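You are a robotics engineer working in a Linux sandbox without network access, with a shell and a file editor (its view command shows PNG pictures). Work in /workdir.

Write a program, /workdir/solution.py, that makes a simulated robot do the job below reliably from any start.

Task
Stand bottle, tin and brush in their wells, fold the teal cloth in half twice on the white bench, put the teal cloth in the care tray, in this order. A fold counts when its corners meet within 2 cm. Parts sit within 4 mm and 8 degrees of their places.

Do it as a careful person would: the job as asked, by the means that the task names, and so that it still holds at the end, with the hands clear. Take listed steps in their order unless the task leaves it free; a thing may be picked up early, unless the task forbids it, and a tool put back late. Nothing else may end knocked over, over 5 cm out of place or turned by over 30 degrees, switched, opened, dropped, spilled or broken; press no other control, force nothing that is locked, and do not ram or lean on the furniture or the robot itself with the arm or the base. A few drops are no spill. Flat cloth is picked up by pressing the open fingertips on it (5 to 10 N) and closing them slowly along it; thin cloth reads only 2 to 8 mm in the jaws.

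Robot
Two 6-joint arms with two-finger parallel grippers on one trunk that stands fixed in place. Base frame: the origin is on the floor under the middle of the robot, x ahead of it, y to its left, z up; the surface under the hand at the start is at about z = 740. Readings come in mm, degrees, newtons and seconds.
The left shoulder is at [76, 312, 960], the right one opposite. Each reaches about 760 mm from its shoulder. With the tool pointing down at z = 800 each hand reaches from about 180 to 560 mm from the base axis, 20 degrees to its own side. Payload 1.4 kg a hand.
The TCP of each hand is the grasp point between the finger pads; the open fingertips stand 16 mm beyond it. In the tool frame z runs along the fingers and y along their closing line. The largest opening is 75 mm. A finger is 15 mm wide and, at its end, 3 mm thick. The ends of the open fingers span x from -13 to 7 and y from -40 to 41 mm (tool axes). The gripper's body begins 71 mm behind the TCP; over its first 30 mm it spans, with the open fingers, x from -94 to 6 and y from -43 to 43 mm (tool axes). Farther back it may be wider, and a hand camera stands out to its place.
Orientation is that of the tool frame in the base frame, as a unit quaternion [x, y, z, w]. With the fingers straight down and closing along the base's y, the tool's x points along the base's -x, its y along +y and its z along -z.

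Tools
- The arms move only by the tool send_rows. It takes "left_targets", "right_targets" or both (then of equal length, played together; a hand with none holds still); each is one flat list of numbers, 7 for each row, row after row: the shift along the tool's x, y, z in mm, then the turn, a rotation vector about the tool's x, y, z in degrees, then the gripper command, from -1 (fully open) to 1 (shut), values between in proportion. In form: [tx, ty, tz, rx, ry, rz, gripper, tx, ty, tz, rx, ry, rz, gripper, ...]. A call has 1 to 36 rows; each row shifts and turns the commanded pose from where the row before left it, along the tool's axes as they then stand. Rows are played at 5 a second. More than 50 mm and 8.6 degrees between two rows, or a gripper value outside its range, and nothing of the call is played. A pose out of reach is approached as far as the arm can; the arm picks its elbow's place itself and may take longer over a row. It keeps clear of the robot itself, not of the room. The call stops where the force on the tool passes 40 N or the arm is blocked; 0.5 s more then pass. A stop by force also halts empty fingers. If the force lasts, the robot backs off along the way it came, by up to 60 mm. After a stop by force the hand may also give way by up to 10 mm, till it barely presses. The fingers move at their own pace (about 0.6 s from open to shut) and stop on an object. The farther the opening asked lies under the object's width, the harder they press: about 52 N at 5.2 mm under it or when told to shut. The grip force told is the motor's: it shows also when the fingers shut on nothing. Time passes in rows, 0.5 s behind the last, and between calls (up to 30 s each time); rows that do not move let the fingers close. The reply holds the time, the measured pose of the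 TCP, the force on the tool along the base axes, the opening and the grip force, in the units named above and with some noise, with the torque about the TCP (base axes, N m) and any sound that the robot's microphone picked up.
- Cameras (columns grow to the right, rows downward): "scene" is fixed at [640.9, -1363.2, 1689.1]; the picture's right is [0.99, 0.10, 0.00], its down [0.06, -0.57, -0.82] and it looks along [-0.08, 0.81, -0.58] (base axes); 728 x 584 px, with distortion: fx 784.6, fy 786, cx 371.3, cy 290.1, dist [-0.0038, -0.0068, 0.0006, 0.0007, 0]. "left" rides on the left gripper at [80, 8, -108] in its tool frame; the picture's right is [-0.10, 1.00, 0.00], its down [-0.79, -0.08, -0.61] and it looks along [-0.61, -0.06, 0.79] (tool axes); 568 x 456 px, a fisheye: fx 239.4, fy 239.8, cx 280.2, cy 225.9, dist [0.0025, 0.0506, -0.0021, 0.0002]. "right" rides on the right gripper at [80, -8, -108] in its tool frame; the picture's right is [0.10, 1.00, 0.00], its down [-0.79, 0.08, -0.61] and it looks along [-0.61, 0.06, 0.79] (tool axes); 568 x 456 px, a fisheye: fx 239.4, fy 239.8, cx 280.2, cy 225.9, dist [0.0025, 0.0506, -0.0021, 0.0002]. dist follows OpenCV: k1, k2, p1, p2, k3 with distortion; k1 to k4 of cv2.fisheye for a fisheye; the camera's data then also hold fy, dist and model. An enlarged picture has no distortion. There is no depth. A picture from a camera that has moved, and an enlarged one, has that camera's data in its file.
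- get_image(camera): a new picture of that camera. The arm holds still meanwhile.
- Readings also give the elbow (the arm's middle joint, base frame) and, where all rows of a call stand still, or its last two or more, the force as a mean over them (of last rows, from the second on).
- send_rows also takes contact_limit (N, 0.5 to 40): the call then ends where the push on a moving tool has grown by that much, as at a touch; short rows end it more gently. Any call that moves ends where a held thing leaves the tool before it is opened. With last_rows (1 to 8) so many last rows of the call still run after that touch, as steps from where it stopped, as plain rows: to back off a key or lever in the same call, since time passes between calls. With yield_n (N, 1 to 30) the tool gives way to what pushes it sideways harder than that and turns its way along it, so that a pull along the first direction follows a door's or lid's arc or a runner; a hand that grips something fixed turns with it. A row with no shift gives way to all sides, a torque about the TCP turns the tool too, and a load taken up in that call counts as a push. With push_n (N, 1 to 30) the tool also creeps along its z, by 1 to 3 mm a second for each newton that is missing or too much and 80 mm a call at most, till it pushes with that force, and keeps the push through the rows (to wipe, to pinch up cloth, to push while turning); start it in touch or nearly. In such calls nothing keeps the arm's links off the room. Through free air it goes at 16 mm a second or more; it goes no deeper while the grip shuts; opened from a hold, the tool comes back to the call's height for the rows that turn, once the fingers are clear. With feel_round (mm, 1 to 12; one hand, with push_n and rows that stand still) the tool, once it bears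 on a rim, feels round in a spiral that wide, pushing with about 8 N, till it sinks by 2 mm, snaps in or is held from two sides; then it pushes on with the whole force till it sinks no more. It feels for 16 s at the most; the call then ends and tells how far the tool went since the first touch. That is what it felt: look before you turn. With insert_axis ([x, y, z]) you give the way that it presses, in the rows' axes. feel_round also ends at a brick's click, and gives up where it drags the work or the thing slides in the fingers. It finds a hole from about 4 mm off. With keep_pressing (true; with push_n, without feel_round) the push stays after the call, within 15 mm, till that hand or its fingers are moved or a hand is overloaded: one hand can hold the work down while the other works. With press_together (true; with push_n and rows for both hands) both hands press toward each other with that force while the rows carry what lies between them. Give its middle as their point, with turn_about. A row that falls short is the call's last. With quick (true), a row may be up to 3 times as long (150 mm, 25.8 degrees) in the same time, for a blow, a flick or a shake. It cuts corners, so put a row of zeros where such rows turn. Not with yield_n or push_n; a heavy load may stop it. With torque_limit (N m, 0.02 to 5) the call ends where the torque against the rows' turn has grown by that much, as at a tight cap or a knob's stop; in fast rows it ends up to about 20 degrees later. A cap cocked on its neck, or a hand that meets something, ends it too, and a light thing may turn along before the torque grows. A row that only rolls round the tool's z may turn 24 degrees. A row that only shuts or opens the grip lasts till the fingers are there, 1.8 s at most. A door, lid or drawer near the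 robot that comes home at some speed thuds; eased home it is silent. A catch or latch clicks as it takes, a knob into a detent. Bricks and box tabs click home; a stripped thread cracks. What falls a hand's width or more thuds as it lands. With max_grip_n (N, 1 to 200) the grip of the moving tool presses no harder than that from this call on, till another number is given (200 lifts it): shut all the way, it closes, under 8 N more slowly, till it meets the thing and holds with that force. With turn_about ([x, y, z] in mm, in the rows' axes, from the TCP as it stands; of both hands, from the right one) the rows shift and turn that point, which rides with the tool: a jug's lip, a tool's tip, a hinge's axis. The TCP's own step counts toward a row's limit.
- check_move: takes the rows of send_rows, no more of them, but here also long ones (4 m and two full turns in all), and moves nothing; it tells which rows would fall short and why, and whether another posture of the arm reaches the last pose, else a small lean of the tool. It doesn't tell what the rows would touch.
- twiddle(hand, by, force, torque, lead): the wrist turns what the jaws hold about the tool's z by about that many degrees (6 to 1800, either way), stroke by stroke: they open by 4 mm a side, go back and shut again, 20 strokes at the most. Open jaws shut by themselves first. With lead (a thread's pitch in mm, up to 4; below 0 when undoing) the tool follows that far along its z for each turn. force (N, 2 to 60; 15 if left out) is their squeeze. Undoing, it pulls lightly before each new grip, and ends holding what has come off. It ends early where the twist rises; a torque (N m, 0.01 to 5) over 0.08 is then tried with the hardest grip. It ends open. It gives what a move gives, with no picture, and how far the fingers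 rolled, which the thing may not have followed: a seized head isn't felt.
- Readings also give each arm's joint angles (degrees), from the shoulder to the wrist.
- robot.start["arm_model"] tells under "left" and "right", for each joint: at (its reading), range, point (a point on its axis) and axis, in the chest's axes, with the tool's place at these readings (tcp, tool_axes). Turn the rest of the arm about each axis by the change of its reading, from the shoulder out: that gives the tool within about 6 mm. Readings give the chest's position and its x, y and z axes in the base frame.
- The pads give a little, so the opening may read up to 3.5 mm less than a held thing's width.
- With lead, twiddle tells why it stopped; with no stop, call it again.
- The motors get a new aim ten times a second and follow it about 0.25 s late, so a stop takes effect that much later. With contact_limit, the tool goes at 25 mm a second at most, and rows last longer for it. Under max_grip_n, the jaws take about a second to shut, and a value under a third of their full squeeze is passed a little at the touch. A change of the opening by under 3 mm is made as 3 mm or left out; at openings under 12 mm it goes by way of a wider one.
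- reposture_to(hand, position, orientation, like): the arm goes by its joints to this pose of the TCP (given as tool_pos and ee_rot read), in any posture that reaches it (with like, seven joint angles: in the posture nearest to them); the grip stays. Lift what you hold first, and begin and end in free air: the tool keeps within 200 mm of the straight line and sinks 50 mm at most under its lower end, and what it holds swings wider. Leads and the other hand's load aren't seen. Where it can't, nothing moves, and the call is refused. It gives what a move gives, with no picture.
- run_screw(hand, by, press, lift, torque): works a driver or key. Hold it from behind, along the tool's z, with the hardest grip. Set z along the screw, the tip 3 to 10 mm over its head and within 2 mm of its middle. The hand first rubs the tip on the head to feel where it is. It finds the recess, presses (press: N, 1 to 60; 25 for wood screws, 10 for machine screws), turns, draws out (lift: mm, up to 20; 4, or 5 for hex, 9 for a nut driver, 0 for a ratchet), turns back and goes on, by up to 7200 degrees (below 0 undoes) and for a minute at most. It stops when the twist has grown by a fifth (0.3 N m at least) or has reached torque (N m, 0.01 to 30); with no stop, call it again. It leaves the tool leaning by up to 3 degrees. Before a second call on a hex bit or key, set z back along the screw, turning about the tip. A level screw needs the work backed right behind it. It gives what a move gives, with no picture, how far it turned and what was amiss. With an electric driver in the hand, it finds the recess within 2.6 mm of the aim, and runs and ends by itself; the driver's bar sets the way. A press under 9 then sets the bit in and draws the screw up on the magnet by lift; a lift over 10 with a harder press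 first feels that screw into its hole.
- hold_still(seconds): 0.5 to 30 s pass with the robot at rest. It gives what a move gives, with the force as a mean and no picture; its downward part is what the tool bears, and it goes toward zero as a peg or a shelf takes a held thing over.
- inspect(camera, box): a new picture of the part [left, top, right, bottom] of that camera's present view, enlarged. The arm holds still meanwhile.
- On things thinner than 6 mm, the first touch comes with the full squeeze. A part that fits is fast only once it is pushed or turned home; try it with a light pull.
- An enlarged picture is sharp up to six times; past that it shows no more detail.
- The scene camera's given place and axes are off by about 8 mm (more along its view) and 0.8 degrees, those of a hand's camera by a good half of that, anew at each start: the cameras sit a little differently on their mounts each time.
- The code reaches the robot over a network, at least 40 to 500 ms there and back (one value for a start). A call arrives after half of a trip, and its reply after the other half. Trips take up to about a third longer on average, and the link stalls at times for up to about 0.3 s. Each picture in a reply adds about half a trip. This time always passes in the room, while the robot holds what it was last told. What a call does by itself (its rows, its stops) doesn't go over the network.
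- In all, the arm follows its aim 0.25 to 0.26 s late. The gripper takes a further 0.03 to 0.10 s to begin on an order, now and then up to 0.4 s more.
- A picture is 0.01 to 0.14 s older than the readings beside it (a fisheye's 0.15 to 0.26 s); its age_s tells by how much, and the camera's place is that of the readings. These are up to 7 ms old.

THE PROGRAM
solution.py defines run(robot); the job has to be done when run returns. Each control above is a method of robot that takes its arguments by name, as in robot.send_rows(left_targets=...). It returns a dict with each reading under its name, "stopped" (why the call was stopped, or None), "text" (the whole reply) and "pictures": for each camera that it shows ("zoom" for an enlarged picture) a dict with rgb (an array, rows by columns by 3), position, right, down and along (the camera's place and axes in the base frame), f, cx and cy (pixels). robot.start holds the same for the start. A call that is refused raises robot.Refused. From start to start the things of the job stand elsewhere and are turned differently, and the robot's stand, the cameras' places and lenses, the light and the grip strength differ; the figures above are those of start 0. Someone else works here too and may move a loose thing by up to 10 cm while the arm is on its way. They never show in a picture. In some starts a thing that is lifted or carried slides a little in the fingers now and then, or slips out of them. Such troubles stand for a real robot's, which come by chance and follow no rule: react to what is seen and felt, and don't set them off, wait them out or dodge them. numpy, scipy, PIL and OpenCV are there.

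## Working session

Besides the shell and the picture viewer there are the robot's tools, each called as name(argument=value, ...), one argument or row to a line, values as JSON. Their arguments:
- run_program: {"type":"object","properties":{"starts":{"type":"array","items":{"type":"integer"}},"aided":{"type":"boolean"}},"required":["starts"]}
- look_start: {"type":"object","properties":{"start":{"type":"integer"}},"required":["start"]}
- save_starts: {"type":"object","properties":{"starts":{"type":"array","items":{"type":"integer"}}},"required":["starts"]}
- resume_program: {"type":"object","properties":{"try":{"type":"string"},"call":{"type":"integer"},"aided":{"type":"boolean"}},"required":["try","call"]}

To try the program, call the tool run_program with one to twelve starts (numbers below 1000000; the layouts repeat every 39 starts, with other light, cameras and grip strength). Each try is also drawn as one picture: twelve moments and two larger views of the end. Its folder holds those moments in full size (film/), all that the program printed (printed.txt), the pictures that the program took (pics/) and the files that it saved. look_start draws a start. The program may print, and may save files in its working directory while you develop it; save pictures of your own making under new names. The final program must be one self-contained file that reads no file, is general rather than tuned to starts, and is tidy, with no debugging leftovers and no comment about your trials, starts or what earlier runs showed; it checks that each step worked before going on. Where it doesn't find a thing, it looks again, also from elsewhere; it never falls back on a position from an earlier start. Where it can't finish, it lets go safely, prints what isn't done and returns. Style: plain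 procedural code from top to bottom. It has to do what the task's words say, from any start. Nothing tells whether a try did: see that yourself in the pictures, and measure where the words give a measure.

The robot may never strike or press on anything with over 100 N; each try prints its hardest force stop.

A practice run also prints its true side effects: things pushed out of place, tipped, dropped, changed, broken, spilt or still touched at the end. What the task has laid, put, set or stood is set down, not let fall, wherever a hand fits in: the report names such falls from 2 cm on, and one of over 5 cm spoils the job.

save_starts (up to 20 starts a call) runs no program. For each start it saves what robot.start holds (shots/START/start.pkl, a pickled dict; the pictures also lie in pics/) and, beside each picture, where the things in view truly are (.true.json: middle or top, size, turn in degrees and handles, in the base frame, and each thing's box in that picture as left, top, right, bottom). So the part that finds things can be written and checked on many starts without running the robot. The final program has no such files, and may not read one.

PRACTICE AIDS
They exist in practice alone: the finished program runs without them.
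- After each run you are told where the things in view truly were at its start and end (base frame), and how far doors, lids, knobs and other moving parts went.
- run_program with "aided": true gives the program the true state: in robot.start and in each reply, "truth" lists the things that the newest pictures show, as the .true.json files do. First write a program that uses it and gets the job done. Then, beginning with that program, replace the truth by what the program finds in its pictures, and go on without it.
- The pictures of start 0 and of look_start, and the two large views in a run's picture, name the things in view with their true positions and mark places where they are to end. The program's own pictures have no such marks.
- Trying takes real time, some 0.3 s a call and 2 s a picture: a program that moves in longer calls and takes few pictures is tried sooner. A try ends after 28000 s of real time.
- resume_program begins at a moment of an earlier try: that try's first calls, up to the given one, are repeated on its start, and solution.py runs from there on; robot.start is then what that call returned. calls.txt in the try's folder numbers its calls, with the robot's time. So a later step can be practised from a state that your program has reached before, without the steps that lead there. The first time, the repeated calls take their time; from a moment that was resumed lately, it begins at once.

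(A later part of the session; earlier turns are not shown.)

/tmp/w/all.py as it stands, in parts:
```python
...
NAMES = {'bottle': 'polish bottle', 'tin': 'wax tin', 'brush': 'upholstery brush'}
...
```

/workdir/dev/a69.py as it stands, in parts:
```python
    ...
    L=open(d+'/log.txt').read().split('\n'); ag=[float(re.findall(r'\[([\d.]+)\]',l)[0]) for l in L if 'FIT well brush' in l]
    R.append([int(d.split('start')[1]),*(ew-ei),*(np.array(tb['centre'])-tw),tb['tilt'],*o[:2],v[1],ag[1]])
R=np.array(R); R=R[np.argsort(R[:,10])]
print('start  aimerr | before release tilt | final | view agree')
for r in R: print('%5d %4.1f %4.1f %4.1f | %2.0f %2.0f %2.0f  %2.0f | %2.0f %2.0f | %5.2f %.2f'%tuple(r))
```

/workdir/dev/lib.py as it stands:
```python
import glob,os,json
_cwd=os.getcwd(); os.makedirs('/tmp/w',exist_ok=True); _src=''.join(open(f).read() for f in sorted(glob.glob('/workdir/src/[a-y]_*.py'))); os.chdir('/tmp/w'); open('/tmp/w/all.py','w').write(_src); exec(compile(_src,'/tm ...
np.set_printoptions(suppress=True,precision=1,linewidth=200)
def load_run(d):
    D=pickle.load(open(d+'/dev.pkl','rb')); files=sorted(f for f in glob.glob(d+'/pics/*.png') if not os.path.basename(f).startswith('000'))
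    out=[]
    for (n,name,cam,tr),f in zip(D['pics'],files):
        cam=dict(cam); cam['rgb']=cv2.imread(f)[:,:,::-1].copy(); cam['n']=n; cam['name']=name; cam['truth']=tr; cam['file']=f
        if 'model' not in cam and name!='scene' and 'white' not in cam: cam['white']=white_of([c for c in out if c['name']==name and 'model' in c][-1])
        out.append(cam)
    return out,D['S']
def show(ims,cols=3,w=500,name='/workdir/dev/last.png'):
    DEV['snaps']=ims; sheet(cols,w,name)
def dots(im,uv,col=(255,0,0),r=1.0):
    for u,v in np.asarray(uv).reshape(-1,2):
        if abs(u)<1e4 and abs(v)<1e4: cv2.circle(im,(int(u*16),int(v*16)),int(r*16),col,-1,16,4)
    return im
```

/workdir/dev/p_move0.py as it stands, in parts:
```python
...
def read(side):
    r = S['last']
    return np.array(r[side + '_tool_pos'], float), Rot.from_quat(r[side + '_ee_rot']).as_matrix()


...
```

```bash
cd /workdir; python3 - <<'E'
s=open('dev/a69.py').read()
s=s.replace("v[1],ag[1]])","v[1],ag[1],*[float(x) for x in re.findall(r'\\[([-\\d. ]+)\\]',[l for l in L if l.startswith('short')][-1])[0].split()],*(h[2]['tag'][2][1][:2,2]*57),h[3][NAMES['brush']]['tilt']])")
s=s.replace("| %5.2f %.2f'","| %5.2f %.2f | %4.1f %4.1f %4.1f | %3.0f %3.0f %2.0f'")
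open('dev/a69.py','w').write(s)
E
python3 dev/a69.py 063 072 081 | cut -c1-6,22-200; awk '/DONE tin/{f=1} f' runs/072_start59/log.txt | grep -B9 -A12 "^short" | grep -v "picture\|learn" | cut -c1-210
```

```text
start e release tilt | final | view agree
 1041 |  2 -2  0   0 | -1 -1 | -0.58 0.82 |  2.9 -0.9 -0.1 |  -0  -0  1
   76 |  1 -3  0   0 |  0 -1 | -0.57 0.78 |  0.0 -1.0 -2.0 |   0  -1  1
   23 |  0 -1  0   0 |  0 -1 | -0.56 0.52 | -0.6 -0.2 -0.8 |  -0  -1  1
   40 | -1 -2  0   1 | -1 -2 | -0.54 0.62 | -0.3 -0.4  0.4 |   0  -0  1
   12 | -1 -2  0   0 | -1 -2 | -0.54 0.62 | -1.2 -0.8 -1.9 |   0  -1  1
   13 |  1 -3  0   0 | -1  0 | -0.53 0.94 |  1.1 -1.7 -0.2 |   0  -0  1
   39 | -1 -1  4   8 |  1 -3 |  0.34 0.36 |  0.3 -0.2  2.3 |  -6  -2  6
   36 | -3 -1  3   6 | -2 -2 |  0.36 0.60 | -0.5  0.6  3.4 |  -5  -2  6
 1097 | -1 -1  5  12 |  1 -3 |  0.37 0.40 |  2.8 -0.2  7.7 |  -8  -2  9
 1003 |  1 -2  2   3 |  1 -3 |  0.39 0.44 |  2.4 -0.4  2.7 |   1  -3  1
   21 | -1 -1  3   4 |  0 -1 |  0.40 0.50 |  0.3 -1.2  1.5 |  -5   1  4
 1089 |  0 -1  5   6 |  1 -1 |  0.40 0.37 |  0.9 -1.4  1.0 |  -5   1  5
   28 | -1 -2  1   2 | -1 -3 |  0.41 0.56 | -0.3 -0.8  1.4 |   0  -2  1
   45 |  0 -2  0   0 |  0 -2 |  0.41 0.54 | -0.3 -1.3 -0.5 |  -0  -1  1
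   38 |  0 -1  1   1 |  0 -1 |  0.45 0.66 |  0.9  1.0 -0.0 |   1   1  1
   44 | -1  0  3   9 |  2 -1 |  0.45 0.58 |  3.1  1.5 -1.7 |  -8   3  9
 1044 |  1 -2  2   4 |  1 -3 |  0.46 0.32 |  1.5  0.4  4.3 |   0  -5  1
 1086 |  1  1  4   7 |  3  1 |  0.48 0.46 |  2.5  0.1  2.5 |  -5   1  6
   59 | -1 -2  3   6 | -1 -4 |  0.48 0.50 | -0.1 -1.2  3.8 |  -4  -3  5
 1055 |  1 -2  2   4 |  1 -3 |  0.49 0.38 |  1.4 -0.3  4.9 |   0  -4  0
   20 |  0 -2  4   6 |  2 -3 |  0.50 0.40 | -0.3 -0.2  2.9 |  -4  -4  4
   67 |  2 -1  2   2 |  2 -1 |  0.50 0.48 |  1.7 -2.0  0.8 |   0   1  1
   41 |  3 -1  2   3 |  3 -1 |  0.52 0.38 |  2.6  0.3  4.2 |   0  -3  1
   46 | -1 -2  2  10 |  3 -2 |  0.61 0.40 |  1.9 -0.7 -1.1 |  -9   0  9
   17 |  2 -1  1   2 |  2  0 |  0.62 0.40 |  1.6 -1.0 -0.4 |   1   0  1
 1033 |  0  0  0   1 |  0  0 |  0.65 0.54 |  0.6 -0.6  0.2 |   0   1  0
 1088 |  0  1  1   2 |  0  1 |  0.66 0.86 | -0.3 -0.2 -0.6 |   0   1  1
 1009 |  0  0  1   1 |  0  0 |  0.66 0.78 | -0.3 -0.5  0.0 |   0   1  0
   82 | -2  2  1   1 |  0 -1 |  0.66 0.82 | -1.4 -0.7  0.1 |  -0   1  0
   42 | -1 -1  1   2 | -2 -3 |  0.67 0.72 | -0.1 -1.2 -1.5 |  -2   1  2
   43 |  0  1  1   1 |  0  1 |  0.68 0.60 |  0.3 -1.0 -0.4 |  -0   1  1
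   32 |  0 -1  4  11 |  2 -1 |  0.69 0.40 |  3.0 -0.8  0.2 |  -9  -1 10
   24 | -2  3  2   6 |  1  0 |  0.78 0.66 |  0.7 -0.5  4.8 |  -6  -0  6
 1116 | -2 -1  2   6 | -1 -1 |  0.79 0.58 | -1.3 -0.2 -1.9 |  -6  -0  6
  FIT held brush [0.81, 0.81] foot [ 598.5 -344.7  785.3] tilt [-4.4 -3.3] change [0.2 0.8 2.2] [-0.1 -3.7  0.1] true [602.0, -330.0, 799.0] tilt 5 err [ -4.9 -15.7   4.2]
  FIT well brush [0.94] foot [ 599.9 -348.8  746.9] tilt [0.  0.1] change [-4.8 -1.8  2.9] [ 0.   0.1 -0.1] 
  #249 t283.6 r n3 p[ 597.4 -349.7  805.5] d[-2.  -1.5  0.5] dR[ 0.1  0.  -0.1] F[ 3.6 -0.4  0.7] w30.0 g56.1  
  #250 t284.6 r n2 p[ 600.2 -346.7  800. ] d[-0.9 -0.8  1. ] dR[-0.   0.2  0.2] F[-1.6 -0.8  0.6] w30.0 g55.8  
  #251 t285.5 r n1 p[ 596.8 -348.3  788.6] d[-3.2 -1.7 -6.6] dR[-0.2  1.  -0.1] F[ 8.5 -0.2 -1.2] w30.0 g55.5  
  #252 t286.9 r n4 p[ 599.1 -348.5  784.5] d[-0.9 -1.9  0.7] dR[-0.3  0.4 -0.2] F[-1.5 -0.1  2.1] w30.0 g56.2  
  #253 t288.4 r n4 p[ 599.3 -348.6  784.3] d[-0.7 -2.   8.5] dR[-0.3  0.3 -0.2] F[ 4.2 -0.1  3.3] w30.0 g55.7  
short 4.092533325737691 [-0.1 -1.2  3.8]
  FIT held brush [1.0, 1.0] foot [ 600.2 -352.1  749.9] tilt [-3.9  5.1] change [-1.9 -0.4 -2.1] [-0.   4.5  0.4] true [604.0, -335.0, 765.0] tilt 6 err [ -5.  -15.5   2.8]
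  FIT well brush [0.5] foot [ 600.  -350.3  746.4] tilt [-0.  -0.1] change [-6.4 -1.9  2.4] [-0.  -0.1  0.2] 
  #256 t289.9 r n2 p[ 598.9 -349.8  785. ] d[-0.4 -1.3  2.4] dR[ 0.  -0.3 -0.1] F[ 6.6 -0.2  0.9] w30.0 g56.0  
  #257 t291.1 r n2 p[ 599.3 -349.3  784.6] d[ 0.  -0.7  1.9] dR[-0.2 -0.2 -0. ] F[ 2.  -0.1  0.5] w45.0 g0.0  
  #258 t292.6 r n4 p[ 594.3 -350.5  821.9] d[-1.3 -1.1 -7.7] dR[-0.1  0.5 -0.2] F[-2.2 -0.1 -2.9] w45.0 g0.1  
  FIT free brush [0.99] foot [ 600.  -353.   748.8] tilt [-0.  2.]  true [604.0, -337.0, 762.0] tilt 0 err [ -4.  -15.3   4.8]
seated? [ 0.1 -3.4  0. ] 1.8903412593616622 [-0.   2.  -0.7]
DONE brush 292.6
```

```bash
cd /workdir && wc -l src/*.py && cat dev/mk.sh && cat dev/m20.py && cat src/y_dev.py && ls runs | tail -15
```

```text
   155 src/a_kin.py
   170 src/b_move.py
   176 src/c_see.py
   385 src/d_survey.py
   250 src/e_plan.py
   240 src/e_things.py
   308 src/e_wells.py
   525 src/f_cloth.py
    43 src/g_run.py
   155 src/y_dev.py
  2407 total
#!/bin/bash
# dev build: parts + dev helpers + given main
cd /workdir; cat src/[a-x]_*.py src/y_dev.py "$@" > solution.py; python3 -m py_compile solution.py && wc -l solution.py


job = run


def run(robot):
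    try:
        job(robot)
    finally:
        finish_dev()


# ---- dev helpers
import time, pickle
DEV = {'log': open('log.txt', 'w'), 'pics': [], 'snaps': [], 't0': time.time()}
np.set_printoptions(suppress=True, precision=1, linewidth=200)


def log(*a):
    print(*a, file=DEV['log'], flush=True)


def say(*a):
    print(*a); log(*a)


def note(reply):
    if 'left_tool_pos' in reply:
        S['last'] = reply
    if 'truth' in reply:
        DEV['truth'] = reply['truth']
    DEV['calls'] = DEV.get('calls', -1) + 1
    return reply


def log_play(paths, options):
    r = S['last']
    for s in paths:
        p, R = reading(s)
        log(f"  #{DEV['calls']} t{r['t']} {s[0]} n{len(paths[s])} p{where(s)[0]} d{p - S['aim'][s][0]} dR{vec_of(R @ S['aim'][s][1].T)} F{force(s)} w{width(s)} g{r[s + '_grasp_force']}", options or '', r['stopped'] or '')
    extra = [l for l in r['text'].split('\n') if not l.startswith(('left_', 'right_', 'chest', 't:', 'right joints', 'left joints', 'stopped'))]
    extra = [l for l in extra if not l.startswith('stops so far')]
    if extra: log('     TEXT', extra)


def log_picture(name, cam):
    DEV['pics'].append((DEV['calls'], name, {k: v for k, v in cam.items() if k != 'rgb'}, {t['name'] + ('_top' if 'top' in t else ''): t for t in DEV.get('truth', [])}))
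    log(f"  #{DEV['calls']} picture {name}", 'zoom' if 'model' not in cam else '')


def log_learn(cam, righted, seen):
    side = cam['side']
    if seen:
        log('  learn', side, 'before', seen[0] - cam['position'], vec_of(seen[1].T @ axes_of(cam)), 'after', seen[0] - righted['position'], vec_of(seen[1].T @ axes_of(righted)), 'tips', len(S['tips'][side]), S['errors'][side])
    else:
        log('  learn', side, 'nothing')


def truth(name, key='centre'):
    for t in DEV.get('truth', []):
        if name in t['name'] and key in t:
            return t


def snap(robot, centre, half):
    DEV['snaps'].append(close_up(robot, 'scene', around(np.array(centre, float), half))['rgb'])


def hand_snap(robot, side):
    DEV['snaps'].append(picture(robot, side)['rgb'])


def tip_snap(robot, side):
    DEV['snaps'].append(picture(robot, side, [184, 130, 384, 290])['rgb'])


def sheet(cols=5, w=340, name='sheet.png'):
    ims = []
    for i in DEV['snaps']:
        k = min(w / i.shape[1], w * .8 / i.shape[0]); im = np.zeros((int(w * .8), w, 3), np.uint8)
        j = cv2.resize(i[:, :, ::-1], (int(i.shape[1] * k), int(i.shape[0] * k)), interpolation=cv2.INTER_AREA)
        im[:j.shape[0], :j.shape[1]] = j[:im.shape[0], :im.shape[1]]; cv2.putText(im, str(len(ims)), (4, 18), 0, .6, (0, 0, 255), 2); ims.append(im)
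    while len(ims) % cols: ims.append(ims[0] * 0)
    if ims: cv2.imwrite(name, np.vstack([np.hstack(ims[i:i + cols]) for i in range(0, len(ims), cols)]))


def true_corners(tag='', out=None):
    t = truth('cloth')
    if not t: return None
    c = np.array(t['own_corners'])
    (out or log)(tag, 'CLOTH', c.astype(int).tolist(), 'top', t['top_z'], 'open', t['lies_open'], 'd03 %.0f d12 %.0f d01 %.0f d23 %.0f d02 %.0f d13 %.0f' % tuple(norm(c[i] - c[j]) for i, j in ((0, 3), (1, 2), (0, 1), (2, 3), (0, 2), (1, 3))))
    return c


def plain_state():
    return {k: v for k, v in S.items() if k not in ('last', 'cloth_view')}


def finish_dev():
    sheet()
    pickle.dump({'pics': DEV['pics'], 'S': plain_state()}, open('dev.pkl', 'wb'))
    log('real time', time.time() - DEV['t0'])


NAMES = {'bottle': 'polish bottle', 'tin': 'wax tin', 'brush': 'upholstery brush'}


def log_fit(kind, name, pose, agree, change=None):
    t = truth(NAMES[name]) if kind != 'well' else None
    mid = pose[0] + pose[1][:, 2] * BLOCKS[name][-1][4] / 2
    DEV['pics'][-1][2]['tag'] = (kind, name, pose)
    log('  FIT', kind, name, np.round(agree, 2).tolist(), 'foot', pose[0], 'tilt', np.degrees(pose[1][:2, 2]), '' if change is None else f'change {change[0]} {vec_of(change[1])}',
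        '' if not t else f"true {t['centre']} tilt {t['tilt']} err {mid - t['centre']}")


def log_cloth(tag, *more):
    t = truth('cloth')
    cams = [m for m in more if isinstance(m, dict) and 'rgb' in m]
    more = [m for m in more if not (isinstance(m, dict) and 'rgb' in m)]
    if cams: DEV['snaps'].append(cams[0]['rgb'])
    if tag == 'measured': more += [S['corners'][:, :2].astype(int).tolist(), side_lengths(S['corners'])]
    log(tag, *more)
    if t:
        c = np.array(t['own_corners'], float)
        if 'T' not in DEV:
            m = S['corners'][:, :2]; a = c[:, :2] - c[:, :2].mean(0); b = m - m.mean(0)
            ang = np.degrees(np.arctan2(np.sum(a[:, 0] * b[:, 1] - a[:, 1] * b[:, 0]), np.sum(a * b)))
            DEV['T'] = (rotv([0, 0, ang]), at(c.mean(0), 0), at(m.mean(0), 0))
        R, a, b = DEV['T']; c = (c - a) @ R.T + b
        log('   TRUE', np.round(c).astype(int).tolist(), 'top', t['top_z'], 'open', t['lies_open'], 'd03 %.0f d12 %.0f d01 %.0f d23 %.0f d02 %.0f d13 %.0f' % tuple(norm(c[i] - c[j]) for i, j in ((0, 3), (1, 2), (0, 1), (2, 3), (0, 2), (1, 3))))


def dev_grips(robot, sides):
    for s in sides:
        DEV['snaps'].append(picture(robot, s, [150, 110, 410, 320])['rgb'])


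def dev_top(robot, side, middle, yaw):
    set_grip(robot, [side], 75)
    carry(robot, {side: [(at(middle, BENCH + 110) - 10 * along(yaw), yaw)]})
    wait(robot, [side])
    cam = picture(robot, side)
    grid = level_grid(np.zeros(3), (130, 130), 0.8)[::-1, ::-1].transpose(1, 0, 2) @ rotv([0, 0, yaw]).T + at(middle, BENCH + 8) - 26 * along(yaw + 90)
    im = sample(cam['rgb'], project(cam, grid)).copy()
    im[::25, ::25] = 255, 0, 0
    DEV['snaps'].append(im)


def dev_rel(robot, tag, centre=None, half=150):
    t = truth('cloth')
    snap(robot, centre if centre is not None else np.array(t['centre'], float), half)
    t = truth('cloth')
    if t:
        c = np.array(t['own_corners'], float)
        say(tag, 'c3', c[3].astype(int).tolist(), str((c[:3] - c[3]).astype(int).tolist()).replace(', ', ','), 'max %.0f' % norm(c[:, None] - c[None]).max())


def resumed(robot):
    import os, re
    n = int(re.search(r'start(\d+)', os.getcwd()).group(1))
    begin(robot)
    S.update(SAVED[n])
    for camera in ('scene', *SIDES): picture(robot, camera)
    DEV['T'] = (np.eye(3), np.zeros(3), np.zeros(3))
    return n
072_start82
079_start77
080_start17
081_start1003
081_start1009
081_start1033
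081_start1041
081_start1044
081_start1055
081_start1086
081_start1088
081_start1089
081_start1097
081_start1116
081_start44
```

```bash
cd /workdir && cat src/e_wells.py
```

```text
# ---------------------------------------------------------------- standing the things in their wells

# How far a thing may be from where it is thought to be: on a level top, anyhow, and in the fingers.
ON_LEVEL = np.array([6, 6, 1.5, 1.5, 1.5, 8])
ANYHOW = np.array([10, 10, 8, 10, 10, 10])
IN_HAND = np.array([5, 1, 5, 1.5, 8, 1.5])
WIDE = (12, 7, 4, 2, 1)


def zoom_on(robot, camera, points, margin):
    return close_up(robot, camera, np.concatenate([points + margin * d for d in np.r_[np.eye(3), -np.eye(3)]]))


def refit(robot, camera, name, pose):
    """The pose of a thing that lies free near pose, fitted in an enlarged picture; None where it is not there."""
    cam = zoom_on(robot, camera, points_at(name, pose), 14.0)
    sunk = WELLS[name][2] if norm(pose[0] - well_of(name)[0]) < 10 else -1.0
    found, agree = fit_thing(cam, name, pose, ON_LEVEL, reaches=WIDE[1:], sunk=sunk)
    if agree < 0.75:
        other, better = fit_thing(cam, name, pose, ANYHOW, reaches=WIDE, sunk=sunk)
        if better > max(agree + 0.15, 0.7):
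            found, agree = other, better
    log_fit('free', name, found, [agree])  #DEV
    points = points_at(name, found)
    enough = 0.65 if name == 'tin' and not upright(found) else 0.55
    return found if agree > enough and -10 < points[:, 2].min() - BENCH < (32 if tray_gap(points) < 10 else 13) else None


def search(robot, camera, name, places):
    """Looks for a thing at these places in a new picture. Gives its pose or None."""
    cam = picture(robot, camera)
    for toppled in (False,) if name == 'brush' else (False, True):
        left = places
        for _ in range(3):
            guess, score = spot_thing(cam, name, left, toppled)
            log('spot', name, camera, toppled, None if guess is None else guess[0], score)  #DEV
            if score < 0.55:
                break
            found = refit(robot, camera, name, guess)
            if found:
                return found
            left = left[norm(left - at(middle_of(name, guess), BENCH)) > 20]
    return None


def find_thing(robot, name):
    """Looks for a thing all over the bench, with the scene camera and then from the hands. Gives whether it found it."""
    views = [('scene', None)] + [(s, leaned(s, (at(arm_base(s) + r * along(a * SIGN[s]), BENCH + 205), tool(a * SIGN[s] + turn))))
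                                 for s in SIDES for r, a, turn in ((260, 0, 0), (400, 10, 0), (400, -25, 40), (300, -50, 0))]
    for camera, pose in views:
        park(robot, [s for s in SIDES if s != camera])
        if pose:
            travel(robot, {camera: pose})
            wait(robot, [camera])
        found = search(robot, camera, name, bench_points((480, 720), 3.0))
        if found:
            S['things'][name] = found
            return True
    S['things'].pop(name, None)
    return False


def look_again(robot, side, name):
    """Looks from a hand for a thing at or round its last place. Gives whether it found it."""
    pose = S['things'][name]
    picture(robot, side)
    found = refit(robot, side, name, pose) or search(robot, side, name, level_grid(at(pose[0], BENCH), (140, 140), 2.5).reshape(-1, 3))
    S['things'][name] = found or pose
    return found is not None


def shift_with(grip, name, old, new):
    """The hand's pose after a thing has turned out to lie at new instead of old."""
    axes = long_axis(name, old), long_axis(name, new)
    turn = rotv([0, 0, 0 if axes[0] is None or axes[1] is None else wrap(heading(axes[1]) - heading(axes[0]), 180)])
    return middle_of(name, new) + turn @ (grip[0] - middle_of(name, old)), turn @ grip[1]


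def holds(side):
    return width(side) > 8 and squeeze(side) > 15


def seen_in_hand(robot, side, name, held):
    """The pose of a held thing in the hand, which it may have slid or turned in."""
    hand = where(side)
    pose, pads = onto(hand, held), hand[0] + 8 * hand[1][:, 2]
    cam = zoom_on(robot, side, points_at(name, pose), 8.0)
    fits = [fit_thing(cam, name, pose, IN_HAND, hand[1], pads)]
    if fits[0][1] < 0.7:
        drops = range(0, 70, 10) if name == 'bottle' else (0, 8)
        cam = zoom_on(robot, side, np.r_[points_at(name, pose), points_at(name, raised(pose, -drops[-1]))], 18.0)
        guesses = [shifted(raised(pose, -drop), np.array([0, 0, 0, 0, turn, 0.0]), hand[1], pads) for drop in drops for turn in (0, -14, 14)]
        fits += [fit_thing(cam, name, guess, 2 * IN_HAND, hand[1], pads, WIDE) for guess in guesses]
    pose, agree = max(fits, key=lambda f: f[1])
    log_fit('held', name, pose, [fits[0][1], agree], within(held, within(hand, pose)))  #DEV
    return within(hand, pose) if agree > 0.5 else held


def back_off(robot, side, name):
    take_up([side], 0.5)
    move(robot, {side: leaned(side, backed(where(side), BACK_OFF[name]), 0.0, 12)}, step=12)


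def pick(robot, side, name, grip):
    """Takes hold of a thing, looking at it on the way there. Gives its pose in the hand, or None."""
    planned, aim = S['things'][name], grip
    set_grip(robot, [side], 75)
    for stage in ('over', 'before', 'at'):
        before = backed(aim, BACK_OFF[name])
        if stage == 'at':
            found = not any(correct(robot, {side: backed(aim, by)}, step=12.0) for by in (14.0, 1.0))
            found = found and refit(robot, side, name, S['things'][name])
            S['things'][name] = found or S['things'][name]
        else:
            go_to(robot, {side: over(side, before) if stage == 'over' else before})
            wait(robot, [side])
            found = look_again(robot, side, name) or stage == 'over'
        last, aim = aim, shift_with(grip, name, planned, S['things'][name])
        if not found or row_count(last, aim, 12.0, 8.0) > 1 or upright(planned) != upright(S['things'][name]):
            return back_off(robot, side, name) if stage == 'at' else None
    settle(robot, {side: aim}, 1.3, 2)
    held = within(where(side), found)
    set_grip(robot, [side], 0)
    if not holds(side):
        wait(robot, [side], 2)
    if not holds(side) or abs(width(side) - THICKNESS[name]) > 7:
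        set_grip(robot, [side], 75, 2)
        return back_off(robot, side, name)
    return held[0] - [0, middle_of(name, held)[1], 0], held[1]


def sag_of(side):
    return max((S['aim'][side][0] - reading(side)[0])[2], 0.0)


def hoist(robot, side, name, held):
    """Lifts a held thing just clear of the bench, or of the tray where that is under it. Gives the hand's pose there."""
    points = points_at(name, onto(where(side), held))
    pose = raised(where(side), max(BENCH + (36 if tray_gap(points, 999.0) < 12 else CLEAR[name]) - points[:, 2].min(), 0.0))
    for _ in range(3):
        if where(side)[0][2] < pose[0][2] - 4 and holds(side):
            move(robot, {side: leaned(side, raised(pose, sag_of(side)), 1.0, 24)}, step=8)
    return pose


def bear(robot, side, way):
    """Takes a loaded hand through poses, two at a time. Gives whether it got there with the jaws as wide as before."""
    opening = width(side)
    for k in range(0, len(way), 2):
        if move(robot, {side: way[k:k + 2]}, step=22) or abs(width(side) - opening) > 1.2:
            return False
    return True


def bring(robot, side, name, held, goal, lift):
    """Carries a held thing to lift over goal. Gives its pose in the hand, or None where it is lost, and whether it got there."""
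    for _ in range(6):
        start = hoist(robot, side, name, held)
        if not holds(side):
            break
        held = seen_in_hand(robot, side, name, held)
        if points_at(name, onto(where(side), held))[:, 2].min() < BENCH + 9:
            continue
        value, _, pose = best_place(side, name, goal, held, lift)
        if value < -8 and goal[1] is not None:
            break
        end = raised(pose, lift)
        if bear(robot, side, carry_way(side, name, held, start, end, sag_of(side))):
            correct(robot, {side: leaned(side, end, 3.0, 10)})
        if not holds(side):
            break
        picture(robot, side)
        held = seen_in_hand(robot, side, name, held)
        if norm(onto(where(side), held)[0] - goal[0] - lift * UP) < 16:
            return held, True
    if not holds(side):
        S['things'][name] = standing(at(onto(where(side), held)[0], BENCH), heading(onto(where(side), held)[1][:, 0]))
    return held if holds(side) else None, False


def lower(robot, side, pose, heights):
    """Lets a loaded hand down onto pose by steps, righting it on the way. Gives how far over pose it came to rest."""
    for height in heights:
        correct(robot, {side: raised(pose, height)}, step=6.0)
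        if (reading(side)[0] - S['aim'][side][0])[2] > 12:
            break
    else:
        nudge(robot, {side: -(where(side)[0][2] - pose[0][2] + 3) * UP}, step=3.5)
    return where(side)[0][2] - pose[0][2]


def release(robot, side, name):
    """Lets what the thing stands on bear the load, opens and draws back."""
    here, there = S['aim'][side], raised(reading(side), -1.5)
    rows = straight(here, there, 1 + int(row_count(here, there, 5.0, 2.0)))
    play(robot, {side: [(*pose, S['grip'][side]) for pose in rows]})
    set_grip(robot, [side], THICKNESS[name] + 14, 2)
    back_off(robot, side, name)


def set_down(robot, side, name, held, goal):
    """Stands a held thing at a free place, or straight under the hand where it can't get there. Gives whether it stands."""
    held, there = bring(robot, side, name, held, goal, CLEAR[name])
    if held:
        pose = best_place(side, name, goal, held, CLEAR[name])[2]
        if not there:
            pose = raised(where(side), BENCH - points_at(name, onto(where(side), held))[:, 2].min())
        lower(robot, side, pose, (10, 4))
        foot, axes = onto(where(side), held)
        S['things'][name] = standing(at(foot, CLOTH_LEVEL), heading(axes[:, 0]))
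        release(robot, side, name)
    return held is not None


def offset_from(cam, place, pose):
    """How far pose lies beside place, once it is slid along the line of sight to the level of place."""
    line = pose[0] - cam['position']
    return pose[0] - place[0] - line * (pose[0][2] - place[0][2]) / line[2]


def seen_well(robot, side, name, held, guess, span):
    """The pose of the well under a held thing with the picture that shows it; None where it is not there."""
    cam = zoom_on(robot, side, np.r_[around(guess, 36, 20), points_at(name, (guess, well_of(name)[1]))[::3]], 9.0)
    well, agree = fit_well(cam, name, covers(cam, name, onto(where(side), held)), guess, span)
    log_fit('well', name, well, [agree], within(well_of(name), well))  #DEV
    return (standing(well[0], heading(well[1][:, 0])) if agree > 0.6 else None), cam


def nearest_place(side, name, goal, held, lift):
    return min(places_for(side, name, goal, held), key=lambda option: row_count(where(side), raised(option[1], lift), 10.0, 1.0))


def centre_brush(robot, side, held, well):
    """Slides the brush, whose bristles have play in their well, to the middle of it."""
    for _ in range(3):
        held = seen_in_hand(robot, side, 'brush', held)
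        seen, cam = seen_well(robot, side, 'brush', held, well[0], 3.0)
        if not seen or not holds(side):
            break
        off = offset_from(cam, nearest_place(side, 'brush', seen, held, 0)[0], onto(where(side), held))
        log('centre', off)  #DEV
        if not 1.3 < norm(off) < 9:
            break
        settle(robot, {side: (where(side)[0] - off + 0.5 * UP, where(side)[1])}, 0.7, 3)


def seat(robot, name, held):
    """Stands the thing in the right hand in its well, else on the cloth. Gives whether it has set it down."""
    side, depth = 'right', WELLS[name][2] - 4
    for attempt in range(4):
        held, there = bring(robot, side, name, held, well_of(name), 34)
        well = seen_well(robot, side, name, held, well_of(name)[0], 9.0)[0] if there else None
        if not well:
            break
        pose = nearest_place(side, name, well, held, 34)[1]
        pose = pose[0] + min(attempt, 1) * 1.5 * along(120 * attempt), pose[1]
        short = lower(robot, side, pose, (26, depth + 5, depth + 1.5))
        if 3 < short < depth - 4:
            nudge(robot, {side: -8 * UP}, step=2.0)
        log('short', short, where(side)[0] - pose[0])  #DEV
        if holds(side) and short < depth - 4:
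            if name == 'brush':
                centre_brush(robot, side, held, well)
            release(robot, side, name)
            S['things'][name] = well
            if look_again(robot, side, name):
                off = offset_from(S[side + '_view'], well, S['things'][name])
                log('seated?', off, S['things'][name][0][2] - well[0][2], vec_of(within(well, S['things'][name])[1]))  #DEV
                if norm(off) < 7 and S['things'][name][1][2, 2] > np.cos(np.radians(6)):
                    S['things'][name] = well_of(name)
                    S['seated'].append(name)
            return True
    return held is not None and set_down(robot, side, name, held, handover_spots()[0])


def stand_in_well(robot, name):
    """Takes a thing to its well, by way of the cloth where the right hand can't do it alone. Gives whether it is there."""
    known = handed = False
    for _ in range(12):
        if not known and not find_thing(robot, name):
            break
        side = 'right'
        value, grip, goal = best_grip(side, name, [well_of(name)], 34)
        if value < (-8 if handed else 2):
            options = [(*best_grip(s, name, handover_spots(), CLEAR[name]), s) for s in SIDES]
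            value, grip, goal, side = max(options, key=lambda option: option[0])
        log('PLAN', name, side, value, S['things'][name][0], goal[0])  #DEV
        if value < -12:
            break
        park(robot, [s for s in SIDES if s != side])
        planned = S['things'][name]
        held = pick(robot, side, name, grip)
        if not held:
            known, handed = norm(S['things'][name][0] - planned[0]) > 12, False
            S['missed'] += [] if known else [(side, grip)]
            continue
        known = handed = seat(robot, name, held) if goal[1] is not None else set_down(robot, side, name, held, goal)
        if name in S['seated']:
            return True
        if not known:
            set_grip(robot, [side], 75)
            go_to(robot, {side: over(side, where(side))})
            known = look_again(robot, side, name)
        if goal[1] is not None:
            find_tray(robot)
    return False
```

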